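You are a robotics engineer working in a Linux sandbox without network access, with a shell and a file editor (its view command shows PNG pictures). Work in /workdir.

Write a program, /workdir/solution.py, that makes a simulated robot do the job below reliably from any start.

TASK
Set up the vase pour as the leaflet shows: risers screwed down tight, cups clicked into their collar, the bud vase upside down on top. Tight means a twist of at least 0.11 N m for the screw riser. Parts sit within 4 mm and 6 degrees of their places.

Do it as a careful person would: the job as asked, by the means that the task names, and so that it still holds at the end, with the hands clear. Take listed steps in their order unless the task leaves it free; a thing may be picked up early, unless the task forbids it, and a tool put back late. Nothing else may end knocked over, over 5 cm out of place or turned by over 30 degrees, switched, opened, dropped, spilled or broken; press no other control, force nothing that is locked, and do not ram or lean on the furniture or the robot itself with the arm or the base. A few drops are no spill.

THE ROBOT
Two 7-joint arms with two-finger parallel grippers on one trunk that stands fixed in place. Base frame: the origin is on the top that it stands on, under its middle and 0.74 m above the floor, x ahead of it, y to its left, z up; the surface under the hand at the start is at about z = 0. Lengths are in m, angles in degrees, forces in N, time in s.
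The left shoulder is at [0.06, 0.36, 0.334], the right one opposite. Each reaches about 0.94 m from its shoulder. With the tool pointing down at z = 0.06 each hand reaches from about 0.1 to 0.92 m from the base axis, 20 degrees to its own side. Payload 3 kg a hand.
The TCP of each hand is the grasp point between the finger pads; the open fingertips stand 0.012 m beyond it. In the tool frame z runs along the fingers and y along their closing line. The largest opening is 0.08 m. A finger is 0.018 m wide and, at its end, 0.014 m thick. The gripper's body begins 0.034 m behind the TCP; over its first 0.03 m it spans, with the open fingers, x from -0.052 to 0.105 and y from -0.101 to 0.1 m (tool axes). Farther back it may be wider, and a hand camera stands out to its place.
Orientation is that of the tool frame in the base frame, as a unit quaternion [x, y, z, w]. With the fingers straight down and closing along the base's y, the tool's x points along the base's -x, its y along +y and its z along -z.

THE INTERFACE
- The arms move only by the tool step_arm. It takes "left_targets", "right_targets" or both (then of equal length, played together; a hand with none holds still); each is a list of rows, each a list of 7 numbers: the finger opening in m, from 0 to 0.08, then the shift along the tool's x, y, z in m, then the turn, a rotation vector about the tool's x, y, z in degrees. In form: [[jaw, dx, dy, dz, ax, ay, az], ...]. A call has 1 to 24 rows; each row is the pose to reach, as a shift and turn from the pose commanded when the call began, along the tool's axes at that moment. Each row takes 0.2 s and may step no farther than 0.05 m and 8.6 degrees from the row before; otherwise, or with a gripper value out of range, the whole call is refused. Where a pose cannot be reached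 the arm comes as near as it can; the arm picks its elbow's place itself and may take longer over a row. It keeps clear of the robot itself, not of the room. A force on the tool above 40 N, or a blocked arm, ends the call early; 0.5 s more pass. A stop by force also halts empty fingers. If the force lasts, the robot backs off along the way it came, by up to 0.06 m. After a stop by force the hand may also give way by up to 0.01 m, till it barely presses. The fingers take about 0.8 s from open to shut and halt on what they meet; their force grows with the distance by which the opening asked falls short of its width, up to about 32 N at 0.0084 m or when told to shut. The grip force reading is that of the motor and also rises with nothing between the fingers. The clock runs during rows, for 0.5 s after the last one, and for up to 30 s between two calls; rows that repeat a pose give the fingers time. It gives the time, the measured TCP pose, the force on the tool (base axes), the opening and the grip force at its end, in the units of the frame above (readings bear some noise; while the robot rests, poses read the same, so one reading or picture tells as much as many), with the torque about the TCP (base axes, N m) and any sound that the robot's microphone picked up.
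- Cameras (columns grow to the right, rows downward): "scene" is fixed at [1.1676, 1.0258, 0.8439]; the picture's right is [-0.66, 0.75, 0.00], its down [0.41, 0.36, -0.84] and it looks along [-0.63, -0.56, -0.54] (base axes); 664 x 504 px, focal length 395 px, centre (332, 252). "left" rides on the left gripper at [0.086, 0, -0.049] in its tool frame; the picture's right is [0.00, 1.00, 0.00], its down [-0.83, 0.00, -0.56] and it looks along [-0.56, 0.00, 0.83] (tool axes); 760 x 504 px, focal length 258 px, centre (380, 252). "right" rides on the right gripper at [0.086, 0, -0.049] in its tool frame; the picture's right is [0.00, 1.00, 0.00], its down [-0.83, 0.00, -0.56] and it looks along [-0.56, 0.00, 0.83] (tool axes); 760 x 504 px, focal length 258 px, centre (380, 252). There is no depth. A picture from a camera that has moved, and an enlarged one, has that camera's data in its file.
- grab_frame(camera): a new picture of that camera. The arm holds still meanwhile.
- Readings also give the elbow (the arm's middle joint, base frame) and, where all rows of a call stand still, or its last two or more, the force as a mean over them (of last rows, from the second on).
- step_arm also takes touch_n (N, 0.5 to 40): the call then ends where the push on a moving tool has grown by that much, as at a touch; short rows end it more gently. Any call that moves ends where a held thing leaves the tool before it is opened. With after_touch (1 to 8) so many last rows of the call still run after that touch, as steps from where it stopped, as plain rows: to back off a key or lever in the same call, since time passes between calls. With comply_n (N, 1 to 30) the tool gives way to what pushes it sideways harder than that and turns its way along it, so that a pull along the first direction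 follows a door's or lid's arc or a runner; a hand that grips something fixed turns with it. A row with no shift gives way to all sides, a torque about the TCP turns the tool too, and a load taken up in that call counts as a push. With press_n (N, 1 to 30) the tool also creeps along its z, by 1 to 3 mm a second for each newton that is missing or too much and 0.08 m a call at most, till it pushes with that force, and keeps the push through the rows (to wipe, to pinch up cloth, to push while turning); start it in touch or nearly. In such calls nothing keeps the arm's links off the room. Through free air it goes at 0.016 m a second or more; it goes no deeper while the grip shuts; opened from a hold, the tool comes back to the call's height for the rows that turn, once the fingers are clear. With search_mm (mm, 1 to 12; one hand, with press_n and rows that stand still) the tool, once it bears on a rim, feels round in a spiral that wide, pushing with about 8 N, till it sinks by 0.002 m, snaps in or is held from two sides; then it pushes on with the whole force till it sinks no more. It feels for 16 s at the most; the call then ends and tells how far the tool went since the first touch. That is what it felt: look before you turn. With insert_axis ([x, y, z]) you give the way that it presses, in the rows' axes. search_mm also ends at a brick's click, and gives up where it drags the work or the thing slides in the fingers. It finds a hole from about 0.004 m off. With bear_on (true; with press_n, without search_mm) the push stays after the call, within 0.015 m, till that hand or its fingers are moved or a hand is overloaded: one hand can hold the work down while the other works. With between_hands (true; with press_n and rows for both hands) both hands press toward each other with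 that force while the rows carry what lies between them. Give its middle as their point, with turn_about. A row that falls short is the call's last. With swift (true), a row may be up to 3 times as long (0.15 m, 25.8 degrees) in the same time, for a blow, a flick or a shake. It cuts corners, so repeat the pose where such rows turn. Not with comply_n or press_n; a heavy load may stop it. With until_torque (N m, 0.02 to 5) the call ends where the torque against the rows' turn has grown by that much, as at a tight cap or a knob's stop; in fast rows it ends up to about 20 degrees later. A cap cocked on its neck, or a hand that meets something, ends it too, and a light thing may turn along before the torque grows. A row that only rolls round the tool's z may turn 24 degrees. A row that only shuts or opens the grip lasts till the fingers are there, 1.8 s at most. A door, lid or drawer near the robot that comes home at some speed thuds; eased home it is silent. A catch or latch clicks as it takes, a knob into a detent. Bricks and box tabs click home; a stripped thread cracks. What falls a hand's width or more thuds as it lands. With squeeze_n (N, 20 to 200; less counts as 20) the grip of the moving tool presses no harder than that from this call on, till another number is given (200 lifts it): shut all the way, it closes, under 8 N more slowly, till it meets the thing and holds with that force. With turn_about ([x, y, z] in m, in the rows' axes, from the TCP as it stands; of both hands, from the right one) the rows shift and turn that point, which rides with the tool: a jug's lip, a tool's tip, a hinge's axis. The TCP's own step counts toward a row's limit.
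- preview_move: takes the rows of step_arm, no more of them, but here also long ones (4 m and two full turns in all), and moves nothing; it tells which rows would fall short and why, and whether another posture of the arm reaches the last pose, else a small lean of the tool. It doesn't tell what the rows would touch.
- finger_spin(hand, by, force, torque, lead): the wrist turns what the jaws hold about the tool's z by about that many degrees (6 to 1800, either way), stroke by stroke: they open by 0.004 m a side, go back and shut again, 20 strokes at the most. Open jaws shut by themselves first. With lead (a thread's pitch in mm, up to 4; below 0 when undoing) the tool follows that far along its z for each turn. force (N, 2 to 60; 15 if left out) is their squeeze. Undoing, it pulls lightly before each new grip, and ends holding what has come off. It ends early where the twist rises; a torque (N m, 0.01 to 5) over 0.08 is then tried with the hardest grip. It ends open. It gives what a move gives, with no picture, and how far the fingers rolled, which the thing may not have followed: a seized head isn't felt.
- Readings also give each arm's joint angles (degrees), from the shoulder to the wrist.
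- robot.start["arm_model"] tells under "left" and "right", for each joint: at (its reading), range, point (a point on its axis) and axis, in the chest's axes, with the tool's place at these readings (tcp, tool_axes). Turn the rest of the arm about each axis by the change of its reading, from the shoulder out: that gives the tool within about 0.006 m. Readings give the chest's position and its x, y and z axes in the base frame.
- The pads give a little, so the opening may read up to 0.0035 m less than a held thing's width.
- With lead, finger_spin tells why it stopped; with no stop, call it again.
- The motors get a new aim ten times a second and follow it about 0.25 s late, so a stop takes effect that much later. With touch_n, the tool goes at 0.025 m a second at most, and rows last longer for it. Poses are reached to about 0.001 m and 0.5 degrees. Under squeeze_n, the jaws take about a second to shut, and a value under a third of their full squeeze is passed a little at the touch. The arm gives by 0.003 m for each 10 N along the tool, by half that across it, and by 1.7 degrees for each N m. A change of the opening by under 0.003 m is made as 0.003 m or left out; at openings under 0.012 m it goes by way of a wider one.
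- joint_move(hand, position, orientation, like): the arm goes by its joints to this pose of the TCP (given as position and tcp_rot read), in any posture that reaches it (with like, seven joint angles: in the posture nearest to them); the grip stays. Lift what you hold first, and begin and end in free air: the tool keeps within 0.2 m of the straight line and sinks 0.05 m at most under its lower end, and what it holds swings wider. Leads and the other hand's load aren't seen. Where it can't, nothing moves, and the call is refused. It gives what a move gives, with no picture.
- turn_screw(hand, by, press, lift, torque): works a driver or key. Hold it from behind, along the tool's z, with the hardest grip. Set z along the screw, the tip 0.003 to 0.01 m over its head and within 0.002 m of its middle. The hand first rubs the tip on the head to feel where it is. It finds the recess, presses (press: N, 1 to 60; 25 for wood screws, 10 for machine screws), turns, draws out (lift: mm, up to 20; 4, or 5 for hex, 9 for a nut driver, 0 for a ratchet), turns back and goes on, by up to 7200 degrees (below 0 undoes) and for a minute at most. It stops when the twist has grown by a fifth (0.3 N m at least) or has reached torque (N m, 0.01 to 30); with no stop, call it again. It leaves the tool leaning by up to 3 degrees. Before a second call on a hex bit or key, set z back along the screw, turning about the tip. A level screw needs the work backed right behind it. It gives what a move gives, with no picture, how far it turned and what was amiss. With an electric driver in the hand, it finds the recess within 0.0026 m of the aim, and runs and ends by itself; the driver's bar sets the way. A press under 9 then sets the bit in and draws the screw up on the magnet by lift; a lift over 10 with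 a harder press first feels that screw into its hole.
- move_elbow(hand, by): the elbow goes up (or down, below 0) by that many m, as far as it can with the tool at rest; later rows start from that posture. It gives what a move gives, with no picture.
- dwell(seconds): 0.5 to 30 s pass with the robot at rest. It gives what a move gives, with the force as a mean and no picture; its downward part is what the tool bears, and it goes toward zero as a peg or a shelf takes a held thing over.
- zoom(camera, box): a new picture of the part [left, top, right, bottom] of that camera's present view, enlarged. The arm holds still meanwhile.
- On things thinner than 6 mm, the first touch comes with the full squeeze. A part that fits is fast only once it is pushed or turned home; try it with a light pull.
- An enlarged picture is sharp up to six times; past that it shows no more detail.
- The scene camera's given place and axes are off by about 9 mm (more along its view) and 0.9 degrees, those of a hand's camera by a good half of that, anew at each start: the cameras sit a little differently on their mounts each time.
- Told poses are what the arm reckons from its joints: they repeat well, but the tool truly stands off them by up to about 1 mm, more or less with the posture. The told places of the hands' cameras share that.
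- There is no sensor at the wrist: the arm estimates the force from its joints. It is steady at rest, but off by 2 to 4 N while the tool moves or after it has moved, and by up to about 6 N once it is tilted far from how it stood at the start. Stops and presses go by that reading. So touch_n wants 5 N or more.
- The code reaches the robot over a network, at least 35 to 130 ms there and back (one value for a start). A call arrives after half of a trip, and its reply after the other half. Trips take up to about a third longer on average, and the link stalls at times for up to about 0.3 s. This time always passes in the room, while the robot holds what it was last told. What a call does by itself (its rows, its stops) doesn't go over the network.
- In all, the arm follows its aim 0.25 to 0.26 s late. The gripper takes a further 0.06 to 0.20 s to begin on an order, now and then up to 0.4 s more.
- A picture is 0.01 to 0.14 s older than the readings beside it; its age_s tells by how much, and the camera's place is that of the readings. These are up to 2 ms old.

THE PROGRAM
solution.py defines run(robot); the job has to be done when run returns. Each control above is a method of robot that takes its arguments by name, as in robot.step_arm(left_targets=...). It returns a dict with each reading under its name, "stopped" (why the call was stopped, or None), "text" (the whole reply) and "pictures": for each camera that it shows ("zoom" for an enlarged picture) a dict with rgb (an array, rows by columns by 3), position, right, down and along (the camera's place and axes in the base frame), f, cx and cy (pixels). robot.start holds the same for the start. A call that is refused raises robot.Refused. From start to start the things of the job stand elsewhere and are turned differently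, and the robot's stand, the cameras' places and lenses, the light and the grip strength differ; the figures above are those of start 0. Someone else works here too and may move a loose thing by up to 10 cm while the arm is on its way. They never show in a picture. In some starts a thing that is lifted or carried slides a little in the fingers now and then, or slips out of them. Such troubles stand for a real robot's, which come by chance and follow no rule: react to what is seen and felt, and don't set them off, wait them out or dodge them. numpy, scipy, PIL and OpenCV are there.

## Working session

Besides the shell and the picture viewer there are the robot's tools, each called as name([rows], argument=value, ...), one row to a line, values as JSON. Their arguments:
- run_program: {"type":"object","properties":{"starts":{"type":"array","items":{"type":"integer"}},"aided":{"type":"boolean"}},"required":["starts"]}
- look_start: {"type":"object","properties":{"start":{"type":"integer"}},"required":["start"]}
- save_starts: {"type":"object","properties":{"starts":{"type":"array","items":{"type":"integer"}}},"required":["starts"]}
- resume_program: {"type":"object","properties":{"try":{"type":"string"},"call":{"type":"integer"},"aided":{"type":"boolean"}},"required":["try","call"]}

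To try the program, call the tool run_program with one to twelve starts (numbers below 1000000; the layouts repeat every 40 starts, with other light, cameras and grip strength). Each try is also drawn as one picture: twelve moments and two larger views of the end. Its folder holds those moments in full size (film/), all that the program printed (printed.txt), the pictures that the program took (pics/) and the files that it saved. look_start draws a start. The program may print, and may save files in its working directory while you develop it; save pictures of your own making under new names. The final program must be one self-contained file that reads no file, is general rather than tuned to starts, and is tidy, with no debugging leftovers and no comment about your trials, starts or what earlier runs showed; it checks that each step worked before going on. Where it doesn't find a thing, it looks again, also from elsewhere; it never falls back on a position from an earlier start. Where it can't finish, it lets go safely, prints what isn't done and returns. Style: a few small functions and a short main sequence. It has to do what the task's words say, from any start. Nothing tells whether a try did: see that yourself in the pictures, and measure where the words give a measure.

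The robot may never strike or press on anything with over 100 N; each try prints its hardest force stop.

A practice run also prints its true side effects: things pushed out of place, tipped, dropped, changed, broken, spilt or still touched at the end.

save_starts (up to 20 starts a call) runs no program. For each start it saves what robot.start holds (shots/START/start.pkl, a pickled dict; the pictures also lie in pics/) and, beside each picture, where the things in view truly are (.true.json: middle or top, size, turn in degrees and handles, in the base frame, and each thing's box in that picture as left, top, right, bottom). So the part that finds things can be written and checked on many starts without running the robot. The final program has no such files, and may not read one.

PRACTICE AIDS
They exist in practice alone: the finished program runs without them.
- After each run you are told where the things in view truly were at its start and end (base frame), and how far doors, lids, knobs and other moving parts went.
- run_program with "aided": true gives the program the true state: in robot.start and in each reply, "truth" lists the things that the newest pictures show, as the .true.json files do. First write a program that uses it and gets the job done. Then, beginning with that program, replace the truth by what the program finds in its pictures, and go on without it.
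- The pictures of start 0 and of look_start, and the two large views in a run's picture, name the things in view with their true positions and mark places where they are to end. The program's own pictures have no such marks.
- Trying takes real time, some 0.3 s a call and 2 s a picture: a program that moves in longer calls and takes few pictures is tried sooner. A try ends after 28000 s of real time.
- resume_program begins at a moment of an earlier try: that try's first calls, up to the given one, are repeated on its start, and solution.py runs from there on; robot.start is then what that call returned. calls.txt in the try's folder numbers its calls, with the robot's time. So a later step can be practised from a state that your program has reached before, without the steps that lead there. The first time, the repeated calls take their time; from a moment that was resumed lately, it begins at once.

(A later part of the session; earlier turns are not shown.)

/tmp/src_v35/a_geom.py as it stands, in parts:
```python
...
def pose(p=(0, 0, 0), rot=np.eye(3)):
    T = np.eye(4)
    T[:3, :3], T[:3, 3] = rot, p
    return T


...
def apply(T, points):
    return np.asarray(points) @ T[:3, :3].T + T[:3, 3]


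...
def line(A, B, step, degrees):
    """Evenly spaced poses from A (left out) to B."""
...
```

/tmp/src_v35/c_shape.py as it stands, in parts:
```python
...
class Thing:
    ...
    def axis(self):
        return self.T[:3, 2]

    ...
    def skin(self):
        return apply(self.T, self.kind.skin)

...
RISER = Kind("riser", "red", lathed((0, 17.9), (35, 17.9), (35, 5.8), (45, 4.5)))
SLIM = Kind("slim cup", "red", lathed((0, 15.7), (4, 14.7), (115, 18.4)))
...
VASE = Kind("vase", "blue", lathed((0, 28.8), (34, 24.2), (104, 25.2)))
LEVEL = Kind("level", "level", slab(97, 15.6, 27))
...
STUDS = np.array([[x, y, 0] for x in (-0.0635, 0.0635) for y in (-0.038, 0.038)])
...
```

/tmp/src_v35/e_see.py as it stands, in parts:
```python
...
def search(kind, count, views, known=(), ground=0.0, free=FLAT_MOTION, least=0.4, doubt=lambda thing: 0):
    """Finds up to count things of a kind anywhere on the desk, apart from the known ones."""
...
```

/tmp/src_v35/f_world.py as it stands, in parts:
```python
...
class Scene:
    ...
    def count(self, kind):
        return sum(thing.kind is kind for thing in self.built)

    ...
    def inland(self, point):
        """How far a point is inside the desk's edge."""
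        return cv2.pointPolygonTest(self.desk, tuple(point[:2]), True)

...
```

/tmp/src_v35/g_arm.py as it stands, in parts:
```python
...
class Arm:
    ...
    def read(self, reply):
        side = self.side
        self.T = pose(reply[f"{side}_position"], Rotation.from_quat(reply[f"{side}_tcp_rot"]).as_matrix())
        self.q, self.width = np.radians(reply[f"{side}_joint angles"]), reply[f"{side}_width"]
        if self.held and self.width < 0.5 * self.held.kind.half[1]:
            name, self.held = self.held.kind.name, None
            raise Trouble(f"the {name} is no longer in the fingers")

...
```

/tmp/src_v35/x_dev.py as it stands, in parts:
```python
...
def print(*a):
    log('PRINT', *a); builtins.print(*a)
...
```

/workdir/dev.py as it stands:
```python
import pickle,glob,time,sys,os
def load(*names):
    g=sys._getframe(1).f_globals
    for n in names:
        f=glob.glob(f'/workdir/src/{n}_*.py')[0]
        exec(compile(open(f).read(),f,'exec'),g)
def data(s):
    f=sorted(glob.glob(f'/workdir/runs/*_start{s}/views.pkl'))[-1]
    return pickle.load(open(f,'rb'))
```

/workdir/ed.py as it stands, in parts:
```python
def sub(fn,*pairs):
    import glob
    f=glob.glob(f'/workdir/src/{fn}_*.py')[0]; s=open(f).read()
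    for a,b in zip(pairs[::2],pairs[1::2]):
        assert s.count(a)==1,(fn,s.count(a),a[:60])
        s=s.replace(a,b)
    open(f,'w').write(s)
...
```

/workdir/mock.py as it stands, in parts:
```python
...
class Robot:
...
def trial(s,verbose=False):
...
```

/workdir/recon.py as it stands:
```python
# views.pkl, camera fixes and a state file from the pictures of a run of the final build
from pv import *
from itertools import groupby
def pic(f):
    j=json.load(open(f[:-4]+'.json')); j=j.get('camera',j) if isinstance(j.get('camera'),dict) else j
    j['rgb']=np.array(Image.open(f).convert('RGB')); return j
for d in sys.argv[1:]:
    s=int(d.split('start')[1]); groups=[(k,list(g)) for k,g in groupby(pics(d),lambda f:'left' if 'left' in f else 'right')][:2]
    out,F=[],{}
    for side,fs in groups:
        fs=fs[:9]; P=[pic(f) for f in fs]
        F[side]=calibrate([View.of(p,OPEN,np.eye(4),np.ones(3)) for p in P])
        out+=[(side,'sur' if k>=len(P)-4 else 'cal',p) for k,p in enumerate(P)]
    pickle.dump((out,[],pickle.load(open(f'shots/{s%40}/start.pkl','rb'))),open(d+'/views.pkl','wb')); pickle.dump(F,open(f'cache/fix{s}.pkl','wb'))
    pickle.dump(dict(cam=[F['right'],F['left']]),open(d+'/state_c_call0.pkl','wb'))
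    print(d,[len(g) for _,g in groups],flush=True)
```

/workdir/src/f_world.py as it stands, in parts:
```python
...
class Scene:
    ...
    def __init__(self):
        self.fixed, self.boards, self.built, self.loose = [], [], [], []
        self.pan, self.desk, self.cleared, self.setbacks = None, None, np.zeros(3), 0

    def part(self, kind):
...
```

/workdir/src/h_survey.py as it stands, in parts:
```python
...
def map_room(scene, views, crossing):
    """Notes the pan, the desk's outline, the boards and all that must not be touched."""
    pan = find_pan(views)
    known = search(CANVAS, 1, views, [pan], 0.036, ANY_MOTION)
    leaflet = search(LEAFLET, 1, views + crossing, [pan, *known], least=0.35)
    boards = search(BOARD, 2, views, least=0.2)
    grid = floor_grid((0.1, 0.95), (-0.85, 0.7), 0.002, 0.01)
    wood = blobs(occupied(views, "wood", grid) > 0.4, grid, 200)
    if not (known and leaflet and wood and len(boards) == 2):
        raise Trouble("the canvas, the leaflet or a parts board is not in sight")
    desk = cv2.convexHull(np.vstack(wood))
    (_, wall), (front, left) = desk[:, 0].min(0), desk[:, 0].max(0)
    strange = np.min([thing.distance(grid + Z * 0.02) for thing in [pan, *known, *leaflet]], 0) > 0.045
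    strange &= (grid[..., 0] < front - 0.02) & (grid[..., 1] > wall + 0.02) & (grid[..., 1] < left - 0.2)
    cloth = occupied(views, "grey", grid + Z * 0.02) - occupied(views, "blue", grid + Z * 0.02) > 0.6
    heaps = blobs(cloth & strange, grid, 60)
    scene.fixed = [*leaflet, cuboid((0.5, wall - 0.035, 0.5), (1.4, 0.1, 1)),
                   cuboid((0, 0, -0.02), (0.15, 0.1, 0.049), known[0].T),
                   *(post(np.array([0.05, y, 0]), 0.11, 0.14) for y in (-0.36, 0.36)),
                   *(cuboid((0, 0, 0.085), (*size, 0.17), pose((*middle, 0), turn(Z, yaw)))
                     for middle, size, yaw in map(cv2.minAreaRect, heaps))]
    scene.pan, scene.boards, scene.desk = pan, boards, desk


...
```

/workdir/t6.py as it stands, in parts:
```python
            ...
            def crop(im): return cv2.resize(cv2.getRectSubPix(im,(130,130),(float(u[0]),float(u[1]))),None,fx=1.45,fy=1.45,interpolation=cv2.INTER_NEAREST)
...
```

View /workdir/m2.png

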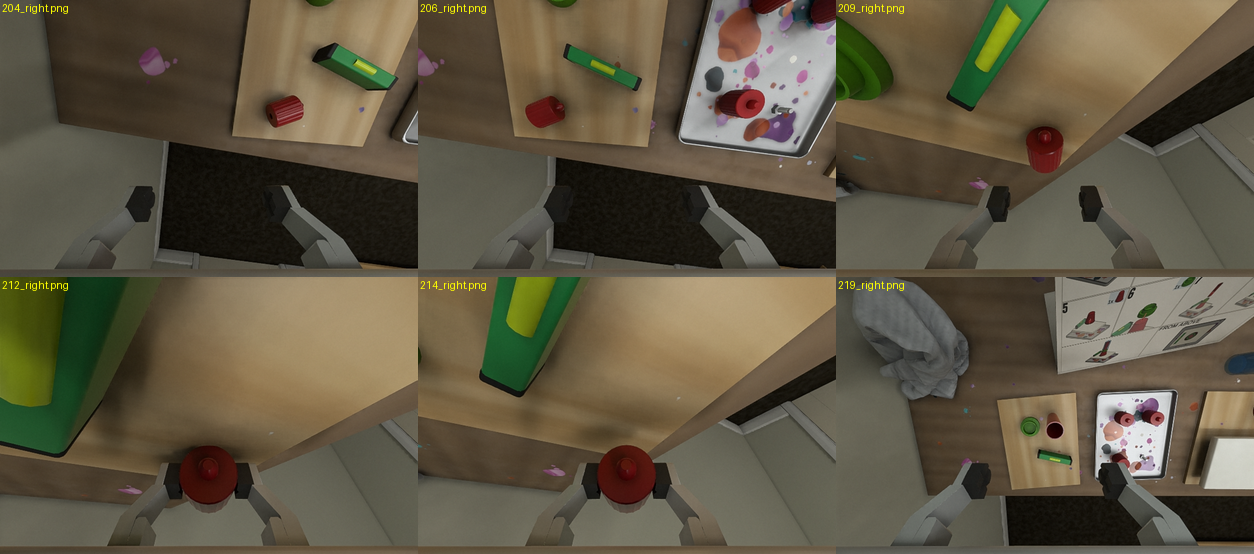

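View /workdir/m.png

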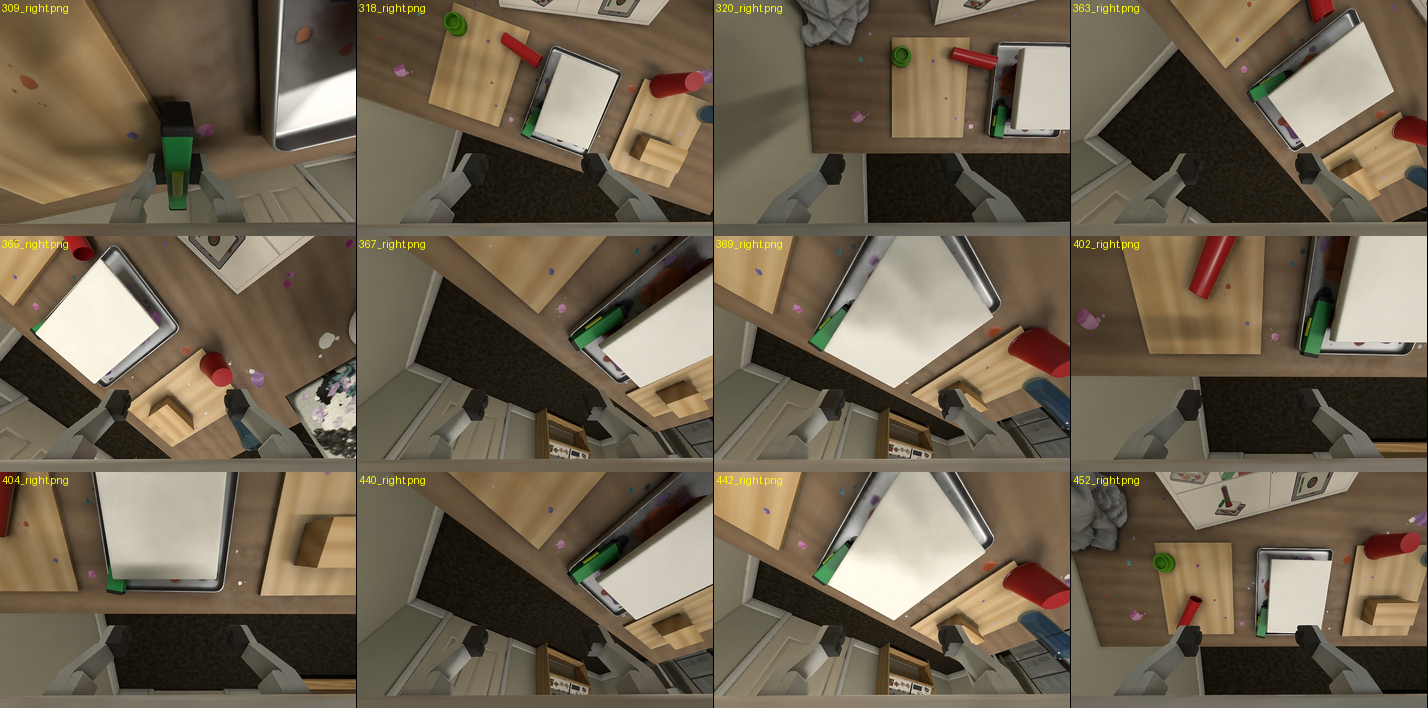

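```bash
cd /workdir && grep -h -B2 "no longer in the fingers" runs/0[23]*/log.txt | head -8 | cut -c1-330; python3 - <<'E'
import glob,re
import numpy as np
for f in sorted(glob.glob('runs/0*/log.txt')):
    L=open(f).read().split('\n')
    for i,l in enumerate(L):
        m=re.search(r'Setback: the (.*) is no longer',l)
        if m:
            kind=m[1]
            p=[x for x in L[:i] if re.search(r' [rl] \[',x)][-1]; P=re.search(r' [rl] \[(.*?)\]',p)[1]
            plan=[x for x in L[:i] if ' plan ' in x][-1:]
            nx=[x for x in L[i:i+200] if re.search(r'refit '+kind,x)][:3]
            j=next((k for k in range(i,min(len(L),i+200)) if ' survey' in L[k]),None)
            found=[re.search(r'\[(.*?)\] tilt (\S+)',x).groups() for x in L[j+1:j+14] if x.strip().startswith(kind)] if j else []
            pp=np.array(P.split(),float)
            found=sorted(found,key=lambda q:np.linalg.norm(np.array(q[0].split(),float)[:2]-pp[:2]))
            print(f.split('/')[1],kind,'| from',plan[0].split('tool')[-1] if plan else '','| lost at',P,'| near',found[:1])
E
```

```text
88|144    step_arm  r [586.0 -331.6 60.5] w29.2 F[0.9, 0.4, 1.0]  
89|144    step_arm  r [586.0 -332.1 63.7] w0.0 F[-1.4, -1.2, 1.6] ['stopped in row 1 (right hand): the held thing left the tool; the commanded pose is now the measured one'] 
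89|144 PRINT Setback: the riser is no longer in the fingers
--
87|145    step_arm  r [586.9 -333.3 59.1] w29.2 F[-1.4, 1.1, 0.2]  
88|146    step_arm  r [587.0 -333.2 62.2] w0.0 F[-2.6, 1.3, 2.0] ['stopped in row 1 (right hand): the held thing left the tool; the commanded pose is now the measured one'] 
88|146 PRINT Setback: the riser is no longer in the fingers
--
020_start12 riser | from  tilt 23 cam z -0.38 pitch 67 at [586.4 -332.7 29.5] | lost at 586.0 -332.1 63.7 | near [('583.3 -330.8 26.0', '88.6')]
021_start12 riser | from  tilt 23 cam z -0.38 pitch 67 at [587.0 -332.6 29.6] | lost at 587.0 -333.2 62.2 | near [('585.3 -337.9 25.9', '89.4')]
022_start0 riser | from  tilt 38 cam z 0.61 pitch 53 at [673.0 -378.0 29.3] | lost at 739.7 -324.0 131.9 | near [('663.3 -276.5 27.4', '90.0')]
022_start3 riser | from  tilt 0 cam z -0.00 pitch 0 at [605.0 -310.3 34.0] | lost at 605.5 -310.3 66.1 | near [('606.4 -311.6 32.9', '5.7')]
022_start4 riser | from  tilt 30 cam z -0.50 pitch 60 at [561.3 -229.1 29.3] | lost at 579.4 -167.3 143.4 | near [('536.3 -112.9 18.9', '83.2')]
025_start0 level | from  tilt 0 cam z 0.00 pitch 0 at [599.9 -212.3 28.0] | lost at 600.2 -211.7 57.6 | near [('599.8 -212.1 24.9', '3.6')]
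025_start0 slim cup | from  tilt 21 cam z 0.36 pitch 67 at [512.3 -226.0 29.0] | lost at 511.3 -226.5 159.8 | near [('468.6 -235.0 26.9', '87.9')]
025_start3 riser | from  tilt 23 cam z -0.38 pitch 67 at [618.9 -241.9 29.6] | lost at 630.0 -263.2 61.0 | near [('622.8 -247.6 24.8', '90.8')]
025_start4 collar | from  tilt 0 cam z -0.00 pitch 0 at [671.3 -129.9 36.5] | lost at 670.5 -130.2 151.4 | near [('671.3 -128.3 20.6', '3.1')]
025_start6 collar | from  tilt 0 cam z -0.00 pitch 0 at [675.1 -429.8 36.5] | lost at 674.9 -430.3 66.6 | near [('681.9 -334.7 21.2', '12.2')]
027_start10 slim cup | from  tilt 12 cam z 0.21 pitch 67 at [481.8 -197.2 29.4] | lost at 480.5 -196.2 141.5 | near [('472.6 -211.4 26.8', '90.3')]
027_start10 slim cup | from  tilt 14 cam z -0.24 pitch 75 at [477.6 -224.1 24.7] | lost at 476.7 -223.6 259.9 | near [('571.7 -136.1 19.3', '90.4')]
027_start15 riser | from  tilt 0 cam z -0.00 pitch 0 at [703.3 -387.8 34.0] | lost at 522.8 -115.0 110.3 | near [('532.5 -136.7 29.1', '2.4')]
027_start15 riser | from  tilt 0 cam z -0.00 pitch 0 at [692.7 -350.7 34.0] | lost at 680.4 -306.1 110.3 | near [('685.8 -330.8 32.5', '2.3')]
027_start15 wide cup | from  tilt 0 cam z -0.00 pitch 0 at [509.7 200.1 70.0] | lost at 509.4 200.6 190.3 | near [('514.8 198.3 47.0', '1.8')]
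028_start10 riser | from  tilt 23 cam z -0.38 pitch 67 at [591.1 -282.8 29.5] | lost at 455.8 -38.3 89.2 | near [('502.4 -35.8 23.9', '87.3')]
028_start12 riser | from  tilt 16 cam z -0.26 pitch 75 at [594.5 -251.7 29.8] | lost at 630.3 -312.2 61.7 | near [('611.4 -305.2 25.2', '91.9')]
028_start12 wide cup | from  tilt 0 cam z -0.00 pitch 0 at [420.4 515.1 61.0] | lost at 419.4 515.6 166.2 | near [('488.2 523.7 31.2', '98.3')]
028_start12 collar | from  tilt 0 cam z -0.00 pitch 0 at [510.2 -378.4 36.5] | lost at 515.8 -329.6 163.5 | near [('512.8 -346.9 20.1', '6.5')]
028_start17 riser | from  tilt 0 cam z -0.00 pitch 0 at [480.1 -218.8 34.0] | lost at 479.9 -218.5 109.4 | near [('479.1 -219.0 33.0', '1.0')]
028_start7 riser | from  tilt 15 cam z -0.26 pitch 75 at [609.6 -278.8 29.5] | lost at 450.9 -143.2 75.1 | near [('481.5 -68.5 25.0', '0.6')]
028_start7 level | from  tilt 0 cam z -0.00 pitch 0 at [679.4 -212.4 28.0] | lost at 679.4 -211.7 118.4 | near [('720.1 -192.4 15.5', '101.0')]
028_start7 level | from  tilt 25 cam z -0.42 pitch 90 at [717.2 -187.3 24.8] | lost at 694.9 -186.0 89.9 | near [('749.8 -161.2 16.1', '39.4')]
029_start46 slim cup | from  tilt 21 cam z 0.36 pitch 67 at [560.9 -286.4 29.0] | lost at 560.5 -286.5 184.7 | near [('519.7 -317.3 26.6', '88.8')]
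029_start46 vase | from  tilt 10 cam z 0.17 pitch 82 at [368.9 296.6 24.8] | lost at 368.4 296.8 173.7 | near [('364.1 288.0 28.9', '89.6')]
029_start52 riser | from  tilt 0 cam z -0.00 pitch 0 at [645.4 -338.0 34.0] | lost at 645.2 -337.1 66.3 | near [('646.9 -337.4 31.9', '1.8')]
029_start56 riser | from  tilt 30 cam z -0.50 pitch 60 at [599.7 -407.0 29.4] | lost at 599.8 -406.9 59.7 | near [('594.8 -408.3 27.4', '92.8')]
029_start56 level | from  tilt 0 cam z -0.00 pitch 0 at [671.8 -277.0 28.0] | lost at 671.8 -276.3 58.0 | near [('672.0 -275.3 24.3', '1.4')]
032_start88 riser | from  tilt 0 cam z -0.00 pitch 0 at [691.1 -281.9 34.0] | lost at 691.1 -282.4 110.1 | near [('700.7 -295.8 31.7', '1.2')]
032_start88 riser | from  tilt 0 cam z -0.00 pitch 0 at [540.4 -158.7 34.0] | lost at 577.5 -86.5 66.9 | near [('562.8 -108.1 27.3', '16.8')]
032_start98 level | from  tilt 0 cam z -0.00 pitch 0 at [690.5 -281.6 28.0] | lost at 677.9 -243.0 110.6 | near [('674.5 -197.7 24.7', '4.9')]
040_start35 riser | from  tilt 23 cam z -0.38 pitch 67 at [545.6 -249.6 29.6] | lost at 545.9 -249.3 59.1 | near [('550.8 -259.1 26.0', '90.7')]
```

```bash
cd /workdir && timeout 500 python3 recon.py runs/041_start134 runs/041_start122; cat mock.py; cat src/a_geom.py | sed -n 32,120p
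```

```text
runs/041_start134 [8, 8]
runs/041_start122 [8, 8]
import sys,pickle,time,os,glob,types,traceback
m=types.ModuleType('sol'); sys.modules['sol']=m; G=m.__dict__
for f in sorted(glob.glob('/workdir/src/[a-w]_*.py')): exec(compile(open(f).read(),f,'exec'),G)
globals().update({k:v for k,v in G.items() if not k.startswith('__')})
from dev import data
KINDS={k.name:k for k in(RISER,SLIM,WIDE,COLLAR,VASE,LEVEL,CANVAS,PAN,BOARD,LEAFLET)}
NAMES={'screw riser':RISER,'slim cup':SLIM,'wide cup':WIDE,'cup collar':COLLAR,'bud vase':VASE,'pocket level':LEVEL,'white canvas':CANVAS}
def get_scene(s):
    fn=f'cache/scene{s}.pkl'
    if os.path.exists(fn): return pickle.load(open(fn,'rb'))
    out,truth,start=data(s); F=pickle.load(open(f'cache/fix{s}.pkl','rb'))
    sides=[[View.of(p,OPEN,*F[sd]) for sd,tag,p in out if sd==side and (tag=='sur' or (s<12 and tag=='cal' and False))] for side in('right','left')]
    sc=Scene()
    map_room(sc,sides[0]+sides[1],[View.of(p,OPEN,*F[sd]) for sd,tag,p in out if tag=='cal'])
    find_parts(sc,sides); found=sc.loose
    for t in truth:
        k=NAMES.get(t['name'])
        if k and not any(f.kind is k and np.linalg.norm(f.middle-t['centre'])<0.008 for f in found):
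            print(s,'from truth',t['name'],t['centre'],t['tilt'])
            if k is VASE: found=[f for f in found if f.kind is not k]
            found.append(Thing(k,pose(t['centre'],axes(turn(Z,t['yaw']-90)@turn(Y,t['tilt'])@Z*(-1 if k is VASE else 1)))))
    for f in found:
        if abs(f.axis[2])>0.99: f.T=pose(f.middle,axes(Z*f.axis[2],f.T[:3,0]))
    sc.loose=found
    pickle.dump(sc,open(fn,'wb')); return pickle.load(open(fn,'rb'))
class Refused(Exception): pass
class Robot:
    Refused=Refused
    def __init__(s,start):
        s.start=start; s.K={k:Chain(start,k) for k in('left','right')}; s.q={k:np.radians(start[k+'_joint angles']) for k in s.K}; s.w={k:0.08 for k in s.K}; s.t=0; s.n=0; s.pics=0
        s.start=dict(start,**s.reply())
    def T(s,k): return s.K[k].forward(s.q[k][None])[0][0]
    def reply(s,**kw):
        r={'stopped':None,'text':'snap','clock':s.t}
        for k in s.K:
            T=s.T(k); r.update({k+'_position':T[:3,3],k+'_tcp_rot':Rotation.from_matrix(T[:3,:3]).as_quat(),k+'_joint angles':np.degrees(s.q[k]),k+'_width':s.w[k],k+'_force':[0,0,0],k+'_mean force':[0,0,0],k+'_wrist_torque':[0,0,0]})
        return dict(r,**kw)
    def step_arm(s,left_targets=None,right_targets=None,**kw):
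        for k,rows in(('left',left_targets),('right',right_targets)):
            if rows:
                assert len(rows)<=24
                T0=s.T(k); P=[T0@pose(r[1:4],Rotation.from_rotvec(r[4:],degrees=True).as_matrix()) for r in rows]
                for A,B in zip([T0]+P,P):
                    assert np.linalg.norm((A-B)[:3,3])<=0.05 and Rotation.from_matrix(A[:3,:3].T@B[:3,:3]).magnitude()<=np.radians(8.6)
                    q,ok=s.K[k].solve(s.q[k][None],B,12); s.q[k]=q[0]
                    if not ok[0] or s.K[k].room(q[0])<0: print('   !! row not reached',k,s.K[k].room(q[0]))
                jaw=rows[-1][0]
                if jaw==0 and s.w[k]>0.062 or jaw==0 and not s.arms[k].held:
                    T=s.T(k); ys=np.arange(0.045,0,-0.0002); w=0
                    for th in s.scene.loose+s.scene.built[4:]:
                        d=th.distance(apply(T,ys[:,None,None]*Y+np.outer((-0.006,0.003,0.012),Z))).min(1)
                        if (d<0).any(): w=max(w,2*ys[(d<0).argmax()])
                    if not s.arms[k].held: s.w[k]=0.04 if left_targets and right_targets else w
                elif jaw>0: s.w[k]=jaw
                n=len(rows)
        s.t+=0.6+0.2*n; s.n+=1; return s.reply()
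    def joint_move(s,hand,position,orientation,like):
        q,ok=s.K[hand].solve(np.radians(like)[None],pose(position,Rotation.from_quat(orientation).as_matrix()),12); assert ok[0]
        s.q[hand]=q[0]; s.t+=2.2; s.n+=1; return s.reply()
    def finger_spin(s,hand,**kw):
        s.t+=165; s.w[hand]=0.055
        th=min(s.scene.loose,key=lambda t:np.linalg.norm(t.middle-s.T(hand)[:3,3])); pass
        return s.reply(text='twist',stopped='the twist at the wrist rose',**{'fingers rolled':2100})
    def dwell(s,seconds):
        s.t+=seconds; d=(s.T('left')-s.T('right'))[:3,3]; return s.reply(left_force=unit(d)*2*max(0,0.19-np.linalg.norm(d))*1200)
def trial(s,verbose=False):
    sc0=get_scene(s); _,_,start=data(s); R=Robot(start); R.arms={}
    def survey(arms,scene):
        for a in arms: R.arms[a.side]=a
        R.scene=scene
        if not scene.pan:
            scene.__dict__.update(sc0.__dict__); scene.cleared=np.zeros(3)
            for t in [*scene.loose,scene.pan,*scene.boards]: t.kind=KINDS[t.kind.name]
    G['survey']=survey
    def look(self): R.pics+=1; return None
    G['Arm'].look=look; G['vacated']=lambda *a:False; G['check_hold']=lambda *a:0; G['follow_pan']=lambda *a:None
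    G['refit']=lambda th,v,d=None:(th,1); G['lacks_vial']=lambda *a:False; G['outline']=lambda *a:None; G['fit']=lambda th,*a:th
    def sink(self,goal): self.slide(shifted(goal,Z*(0.012 if self.held or self.jaw==0 else 0.016)),step=0.002); return True
    G['Arm'].sink=sink
    if 'td0' not in G: G['td0']=G['touch_down']
    G['touch_down']=lambda arm,tool,farther=0:G['td0'](arm,tool)
    G['let_down']=lambda arms,grips,level:G['carry'](arms,grips,shifted(G['held_canvas'](arms,grips),-Z*0.018))
    if 'pc0' not in G: G['pc0']=G['plan_carry']
    def pc(arms,c,p):
        t=time.time(); r=G['pc0'](arms,c,p); print('   carry',r[1],'turn %.0f'%wrap(bearing(r[0][:3,0])-bearing(c.T[:3,0])),[(np.round((c.T@g)[:2,3],2).tolist(),round(angle(g[:3,2],-Z)),'out' if g[2,0]<0 else 'in') for g,_ in r[2]],'t %.0f'%(time.time()-t)); return r
    G['plan_carry']=pc
    if 'pd0' not in G: G['pd0']=G['put_down']
    def pd(arm,goals):
        th=G['pd0'](arm,goals)
        if verbose: print('      put',th.kind.name,th.middle.round(3),'tilt %.0f'%angle(th.axis,Z))
        return th
    G['put_down']=pd
    if 'sh0' not in G: G['sh0']=G['shove']
    def sh(arm,th):
        a=th.middle.copy(); t=time.time(); G['sh0'](arm,th); print('      shove',th.kind.name,a.round(3),th.middle.round(3),'tool',arm.T[:3,3].round(3),arm.T[:3,2].round(2),arm.T[:3,1].round(2),'t %.1f'%(time.time()-t))
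    G['shove']=sh
    if verbose:
        if 'gl0' not in G: G['gl0']=G['Arm'].glide
        def gl(self,goal,exits=()):
            top=[0]; mv=self.move
            def move(T,**k): top[0]=max(top[0],T[2,3]); mv(T,**k)
            self.move=move; t=time.time(); r=G['gl0'](self,goal,exits); del self.move; print('      glide',r,'top %.3f goal %.3f tilt %.0f t %.1f'%(top[0],goal[2,3],angle(goal[:3,2],-Z),time.time()-t)); return r
        G['Arm'].glide=gl
        if 'pp0' not in G: G['pp0']=G['plan_pick']
        def pp(arm,thing,goals,depth):
            t=time.time(); r=G['pp0'](arm,thing,goals,depth); T=r[1]@r[0]
            print('   pick',arm.side,thing.kind.name,np.round(thing.middle,3),'tilt %.0f'%angle(thing.axis,Z),'tool tilt %.0f'%angle(T[:3,2],-Z),'cam z %.2f'%T[2,0],'pitch %.0f'%angle(r[0][:3,2],-Z),'t %.1f'%(time.time()-t)); return r
        G['plan_pick']=pp
    t=time.time(); G['run'](R); print(s,'sim %.0f s, calls %d, pics %d, cpu %.0f'%(R.t,R.n,R.pics,time.time()-t),'built',len(R.scene.built),flush=True)
if __name__=='__main__':
    for s in [a for a in sys.argv[1:] if a!='-v']:
        try: trial(int(s),'-v' in sys.argv)
        except Exception: traceback.print_exc()


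# ---------------------------------------------------------------- geometry

def unit(v):
    v = np.asarray(v, float)
    return v / (np.linalg.norm(v, axis=-1, keepdims=True) + 1e-12)


def turn(axis, degrees):
    return Rotation.from_rotvec(unit(axis) * np.radians(degrees)).as_matrix()


def heading(degrees):
    return turn(Z, degrees) @ X


def bearing(v):
    return np.degrees(np.arctan2(v[1], v[0]))


def angle(a, b):
    return np.degrees(np.arccos(np.clip(unit(a) @ unit(b), -1, 1)))


def flat_gap(a, b):
    return np.linalg.norm((a - b)[:2])


def wrap(degrees, period=360):
    return (degrees + period / 2) % period - period / 2


def axes(z, x=None):
    """A rotation whose z axis is z and whose x axis is as near to x as can be."""
    z = unit(z)
    x = np.eye(3)[np.argmin(np.abs(z))] if x is None else x
    x = unit(x - z * (x @ z))
    return np.column_stack([x, np.cross(z, x), z])


def pose(p=(0, 0, 0), rot=np.eye(3)):
    T = np.eye(4)
    T[:3, :3], T[:3, 3] = rot, p
    return T


FLIP = pose(rot=turn(X, 180))


def shifted(T, by):
    return pose(T[:3, 3] + by, T[:3, :3])


def apply(T, points):
    return np.asarray(points) @ T[:3, :3].T + T[:3, 3]


def inverse(T):
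    return pose(-T[:3, :3].T @ T[:3, 3], T[:3, :3].T)


def nudge(v):
    """The small motion given by three shifts and a rotation vector."""
    return pose(v[:3], Rotation.from_rotvec(v[3:6]).as_matrix())


def downward(yaw, pitch=0):
    """Fingers down; at yaw 0 the camera looks ahead, and pitch swings it back."""
    return turn(Z, yaw) @ turn(Y, pitch) @ np.diag([-1.0, 1.0, -1.0])


def raised(T, level):
    return shifted(T, Z * max(level - T[2, 3], 0))


def line(A, B, step, degrees):
    """Evenly spaced poses from A (left out) to B."""
    shift = B[:3, 3] - A[:3, 3]
    spin = Rotation.from_matrix(A[:3, :3].T @ B[:3, :3]).as_rotvec()
    n = max(1, int(np.ceil(max(np.linalg.norm(shift) / step, np.degrees(np.linalg.norm(spin)) / degrees))))
    return [pose(A[:3, 3] + shift * t, A[:3, :3] @ Rotation.from_rotvec(spin * t).as_matrix())
            for t in np.arange(1, n + 1) / n]


def arch(A, B, level, step, degrees):
    """Poses from A (left out) up to level, across and down to B."""
    stops = [A, raised(A, level), raised(B, level), B]
    return np.array([T for a, b in zip(stops, stops[1:]) if np.any(a != b) for T in line(a, b, step, degrees)] or [B])
```

```bash
cd /workdir && python3 - <<'E'
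from PIL import Image
d='runs/041_start134/pics/'
W=Image.new('RGB',(1400,1000))
for k,(n,box) in enumerate([(402,(400,60,680,260)),(367,(400,90,680,290)),(369,(120,80,400,280)),(404,(100,100,380,300))]):
    W.paste(Image.open(d+f'{n}_right.png').convert('RGB').crop(box).resize((700,500),Image.LANCZOS),((k%2)*700,(k//2)*500))
W.save('m.png')
E
```

```text
(no output)
```

View /workdir/m.png

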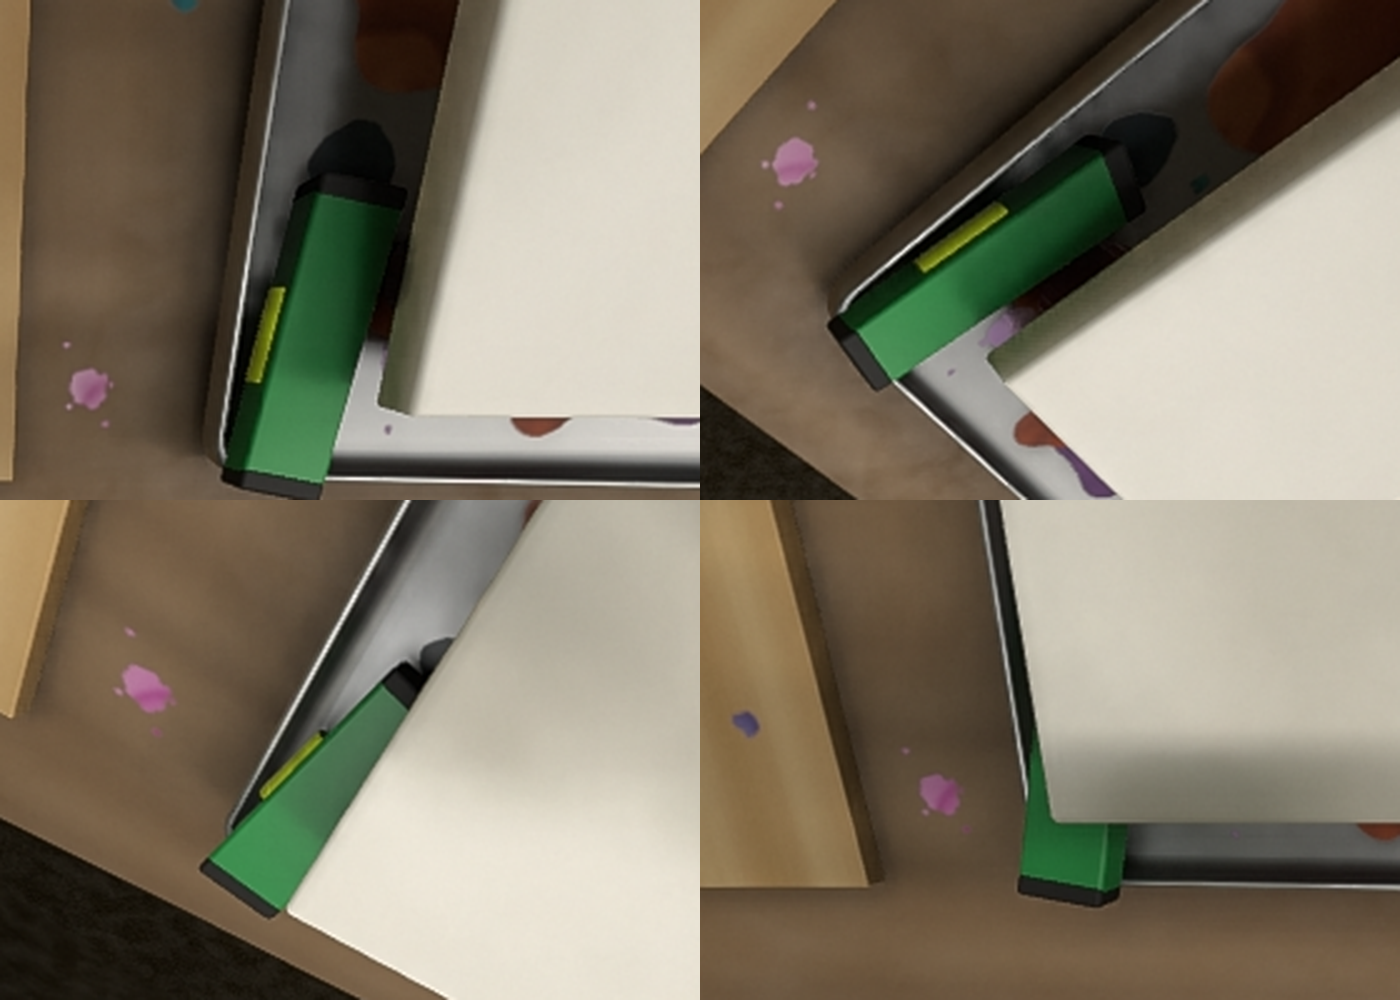

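```bash
cd /workdir && cat > t64.py <<'E'
# exposure of carried parts to a fall near the desk's edge
import mock,sys,io,contextlib
from mock import *
from collections import defaultdict
H=defaultdict(list); cur={}
step=Robot.step_arm
def note(s,k,T):
    a=s.arms.get(k)
    if a and a.held:
        th=Thing(a.held.kind,T@a.held.T); fall=max(th.skin[:,2].min()-0.005,0)
        up=abs(th.axis[2])>0.95 and th.kind not in (SLIM,VASE) or th.kind is LEVEL
        sig=0.01+fall*(0.2 if up else 0.55)
        rec=cur.setdefault(id(a.held),[]) ; 
        if not rec: H[th.kind.name].append(rec); cur[id(a.held),0]=a.held
        rec.append((0.4*np.exp(-s.scene.inland(th.middle)/sig),fall))
def step_arm(s,left_targets=None,right_targets=None,**kw):
    for k,rows in(('left',left_targets),('right',right_targets)):
        if rows and 'touch_n' not in kw and np.abs(np.array(rows)[:,1:]).max()>0.013:
            T0=s.T(k)
            for r in rows: note(s,k,T0@pose(r[1:4],Rotation.from_rotvec(r[4:],degrees=True).as_matrix()))
    return step(s,left_targets,right_targets,**kw)
Robot.step_arm=step_arm
jm=Robot.joint_move; J=[0]
def joint_move(s,hand,position,orientation,like):
    if s.arms.get(hand) and s.arms[hand].held:
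        J[0]+=1
        for T in line(s.T(hand),pose(position,Rotation.from_quat(orientation).as_matrix()),0.024,10): note(s,hand,T)
    return jm(s,hand,position,orientation,like)
Robot.joint_move=joint_move
tot=0;sb=0
for s in map(int,sys.argv[1:]):
    o=io.StringIO()
    with contextlib.redirect_stdout(o): trial(s)
    L=o.getvalue().strip().split('\n'); sb+=o.getvalue().count('Setback')
    if 'built 10' not in L[-1] or '!!' in o.getvalue(): print(o.getvalue())
    tot+=float(L[-1].split('cpu ')[1].split()[0])
print('setbacks',sb,'cpu',tot,'swings with load',J[0])
for k,R in H.items(): print('%-9s n %3d  mean hazard %.4f  max fall %.3f rows %.0f'%(k,len(R),np.mean([np.mean([h for h,_ in r]) for r in R]),np.mean([max(f for _,f in r) for r in R]),np.mean([len(r) for r in R])))
E
(timeout 570 python3 t64.py 0 1 2 3 4 5 6 7 > o1.txt 2>&1 & timeout 570 python3 t64.py 8 9 10 11 12 13 14 15 > o2.txt 2>&1; wait); cat o1.txt o2.txt
```

```text
setbacks 10 cpu 474.0 swings with load 25
riser     n  40  mean hazard 0.0224  max fall 0.107 rows 51
level     n   8  mean hazard 0.0013  max fall 0.091 rows 39
wide cup  n   9  mean hazard 0.0047  max fall 0.098 rows 49
collar    n   8  mean hazard 0.0024  max fall 0.162 rows 55
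slim cup  n   8  mean hazard 0.0416  max fall 0.204 rows 58
vase      n  11  mean hazard 0.0868  max fall 0.242 rows 91
setbacks 10 cpu 412.0 swings with load 30
riser     n  43  mean hazard 0.0138  max fall 0.089 rows 47
wide cup  n  12  mean hazard 0.0011  max fall 0.087 rows 49
level     n   8  mean hazard 0.0040  max fall 0.090 rows 38
collar    n   8  mean hazard 0.0020  max fall 0.170 rows 56
slim cup  n   8  mean hazard 0.0437  max fall 0.223 rows 62
vase      n   9  mean hazard 0.0824  max fall 0.274 rows 95
```

```bash
cd /workdir && cat src/b_kin.py; cat ed.py; grep -n "STUDS" src/*.py | cut -c1-150
```

```text
# ---------------------------------------------------------------- arm kinematics

class Chain:
    """One arm's kinematics, for a batch of postures at a time."""

    def __init__(self, start, side):
        model = start["arm_model"][side]
        chest = pose(start["chest position"], np.transpose(start["chest axes"]))
        self.zero, self.limits = np.radians(model["at"]), np.radians(model["range"])
        self.points, self.axes = apply(chest, model["point"]), unit(model["axis"]) @ chest[:3, :3].T
        tool = Rotation.from_matrix(np.transpose(model["tool_axes"])).as_matrix()
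        self.tool = chest @ pose(model["tcp"], tool)
        self.cross = np.array([np.cross(np.eye(3), a) for a in self.axes])

    def forward(self, q):
        """Tool poses, and a point and the direction of every joint's axis."""
        rot, shift = np.broadcast_to(np.eye(3), (len(q), 3, 3)), np.zeros((len(q), 3))
        points, directions = [], []
        for point, axis, K, a in zip(self.points, self.axes, self.cross, (q - self.zero).T[:, :, None, None]):
            points.append(rot @ point + shift)
            directions.append(rot @ axis)
            rot = rot @ (np.eye(3) + np.sin(a) * K + (1 - np.cos(a)) * (K @ K))
            shift = points[-1] - rot @ point
        T = np.tile(np.eye(4), (len(q), 1, 1))
        T[:, :3, :3], T[:, :3, 3] = rot, shift
        return T @ self.tool, np.stack(points, 1), np.stack(directions, 1)

    def solve(self, q, goal, rounds, free=np.ones(7)):
        """Least joint motion toward goal, as the arm itself does it. Gives postures and which arrived."""
        for _ in range(rounds):
            T, points, directions = self.forward(q)
            spin = Rotation.from_matrix(goal[..., :3, :3] @ T[:, :3, :3].transpose(0, 2, 1)).as_rotvec()
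            error = np.hstack([goal[..., :3, 3] - T[:, :3, 3], spin])
            if np.abs(error).max() < 2e-4:
                break
            J = np.concatenate([np.cross(directions, T[:, None, :3, 3] - points), directions], 2) * free[:, None]
            step = (J @ np.linalg.solve(J.transpose(0, 2, 1) @ J + 1e-4 * np.eye(6), error[..., None]))[..., 0]
            q = q + step / np.maximum(1, np.abs(step).max(1, keepdims=True) / 0.4)
        return q, np.abs(error).max(1) < 1e-3

    def room(self, q):
        """Degrees left to the nearest joint limit or to a stretched elbow."""
        margin = np.minimum(q - self.limits[:, 0], self.limits[:, 1] - q).min(-1)
        return np.minimum(np.degrees(margin), np.degrees(q[..., 3]) - 35)

    def strain(self, q):
        """A cost for a swung-out elbow, a twisted forearm and joints near their limits."""
        return (q[..., 2] / 1.2) ** 2 + (q[..., 4] / 2) ** 2 + np.maximum(1 - self.room(q) / 25, 0)

    def postures(self, goal):
        """Elbow-up postures that reach goal, the most comfortable first."""
        swivel = np.radians([0, 20, -20, 40, -40, 65, -65])
        q = np.tile(np.radians([0, 15, 0, 110, 0, 60, 0]), (len(swivel), 1))
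        wrist = goal[:3, 3] - 0.23 * goal[:3, 2] - self.points[0]
        q[:, 0], q[:, 2] = np.arctan2(wrist[1], wrist[0]) * self.axes[0, 2] - swivel, swivel
        have = self.forward(q[:1])[0][0]
        twist = Rotation.from_matrix(have[:3, :3].T @ goal[:3, :3]).as_quat()
        q[:, 6] += 2 * np.arctan2(twist[2], twist[3]) * np.sign(self.axes[6] @ self.tool[:3, 2])
        q, arrived = self.solve(q, goal, 25, np.array([1.0, 1, 0, 1, 1, 1, 1]))
        middle = self.limits.mean(1)
        q = middle + wrap(q - middle, 2 * np.pi)
        return [q[i] for i in np.argsort(self.strain(q)) if arrived[i] and self.room(q[i]) > 8]

    def follow(self, q, poses):
        """The postures that the arm passes through along poses, or None if it cannot follow them."""
        path, least = [], min(5, self.room(q) - 1)
        for T in poses:
            ahead, arrived = self.solve(q[None], T, 6)
            if not arrived[0] or self.room(ahead[0]) < least or np.abs(ahead[0] - q).max() > 0.5:
                return None
            q = ahead[0]
            path.append(q)
def sub(fn,*pairs):
    import glob
    f=glob.glob(f'/workdir/src/{fn}_*.py')[0]; s=open(f).read()
    for a,b in zip(pairs[::2],pairs[1::2]):
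        assert s.count(a)==1,(fn,s.count(a),a[:60])
        s=s.replace(a,b)
    open(f,'w').write(s)
def cut(fn,start,end,new):
    import glob
    f=glob.glob(f'/workdir/src/{fn}_*.py')[0]; s=open(f).read()
    assert s.count(start)==1,(fn,s.count(start),start)
    a=s.index(start); b=s.index(end,a+1) if end else len(s)
    open(f,'w').write(s[:a]+new+s[b:])
src/c_shape.py:90:STUDS = np.array([[x, y, 0] for x in (-0.0635, 0.0635) for y in (-0.038, 0.038)])
src/f_world.py:55:              *(post(stud - Z * 0.01, 0.006, STUD_TIP) for stud in STUDS)]
src/f_world.py:123:        on_stud = self.pan and min(flat_gap(thing.middle, stud) for stud in apply(self.pan.T, STUDS)) < 0.006
src/h_survey.py:88:    for thing in scene.loose + scene.built[len(STUDS):]:
src/h_survey.py:134:    for other in arm.scene.loose + arm.scene.built[len(STUDS):]:
src/k_job.py:17:        spot = apply(pan.T, STUDS[scene.count(RISER)]) if kind is RISER else pan.middle
```

```bash
cd /workdir && python3 - <<'E'
from ed import *
sub('k','STUDS[scene.count(RISER)]','scene.studs[scene.count(RISER)]')
sub('h','''    scene.pan, scene.boards, scene.desk = pan, boards, desk
''','''    scene.pan, scene.boards, scene.desk, scene.block = pan, boards, desk, known[0].T
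    scene.studs = sorted(STUDS, key=lambda stud: -apply(pan.T, stud)[1])  # Far ones first: no riser is carried over another.
''')
sub('f','''        self.pan, self.desk, self.cleared, self.setbacks = None, None, np.zeros(3), 0
''','''        self.pan = self.studs = self.desk = self.block = None
        self.cleared, self.setbacks = np.zeros(3), 0
''')
s=open('mock.py').read()
s=s.replace("scene.cleared=np.zeros(3)\n","scene.cleared=np.zeros(3)\n            scene.studs=sorted(STUDS,key=lambda stud:-apply(scene.pan.T,stud)[1]); scene.block=scene.block if scene.block is not None else next(t for t in scene.loose if t.kind.name=='canvas').T\n")
open('mock.py','w').write(s)
E
(timeout 570 python3 t64.py 0 1 2 3 4 5 6 7 > o1.txt 2>&1 & timeout 570 python3 t64.py 8 9 10 11 12 13 14 15 > o2.txt 2>&1; wait); cat o1.txt o2.txt
```

```text
setbacks 7 cpu 388.0 swings with load 29
riser     n  39  mean hazard 0.0209  max fall 0.099 rows 50
level     n   8  mean hazard 0.0013  max fall 0.091 rows 39
wide cup  n   9  mean hazard 0.0047  max fall 0.098 rows 49
collar    n   8  mean hazard 0.0024  max fall 0.162 rows 55
slim cup  n   8  mean hazard 0.0416  max fall 0.204 rows 58
vase      n  11  mean hazard 0.0868  max fall 0.242 rows 91
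setbacks 10 cpu 342.0 swings with load 33
riser     n  40  mean hazard 0.0209  max fall 0.097 rows 48
wide cup  n  12  mean hazard 0.0015  max fall 0.087 rows 48
level     n   8  mean hazard 0.0040  max fall 0.090 rows 38
collar    n   8  mean hazard 0.0020  max fall 0.170 rows 56
slim cup  n   8  mean hazard 0.0437  max fall 0.223 rows 62
vase      n   9  mean hazard 0.0824  max fall 0.274 rows 95
```

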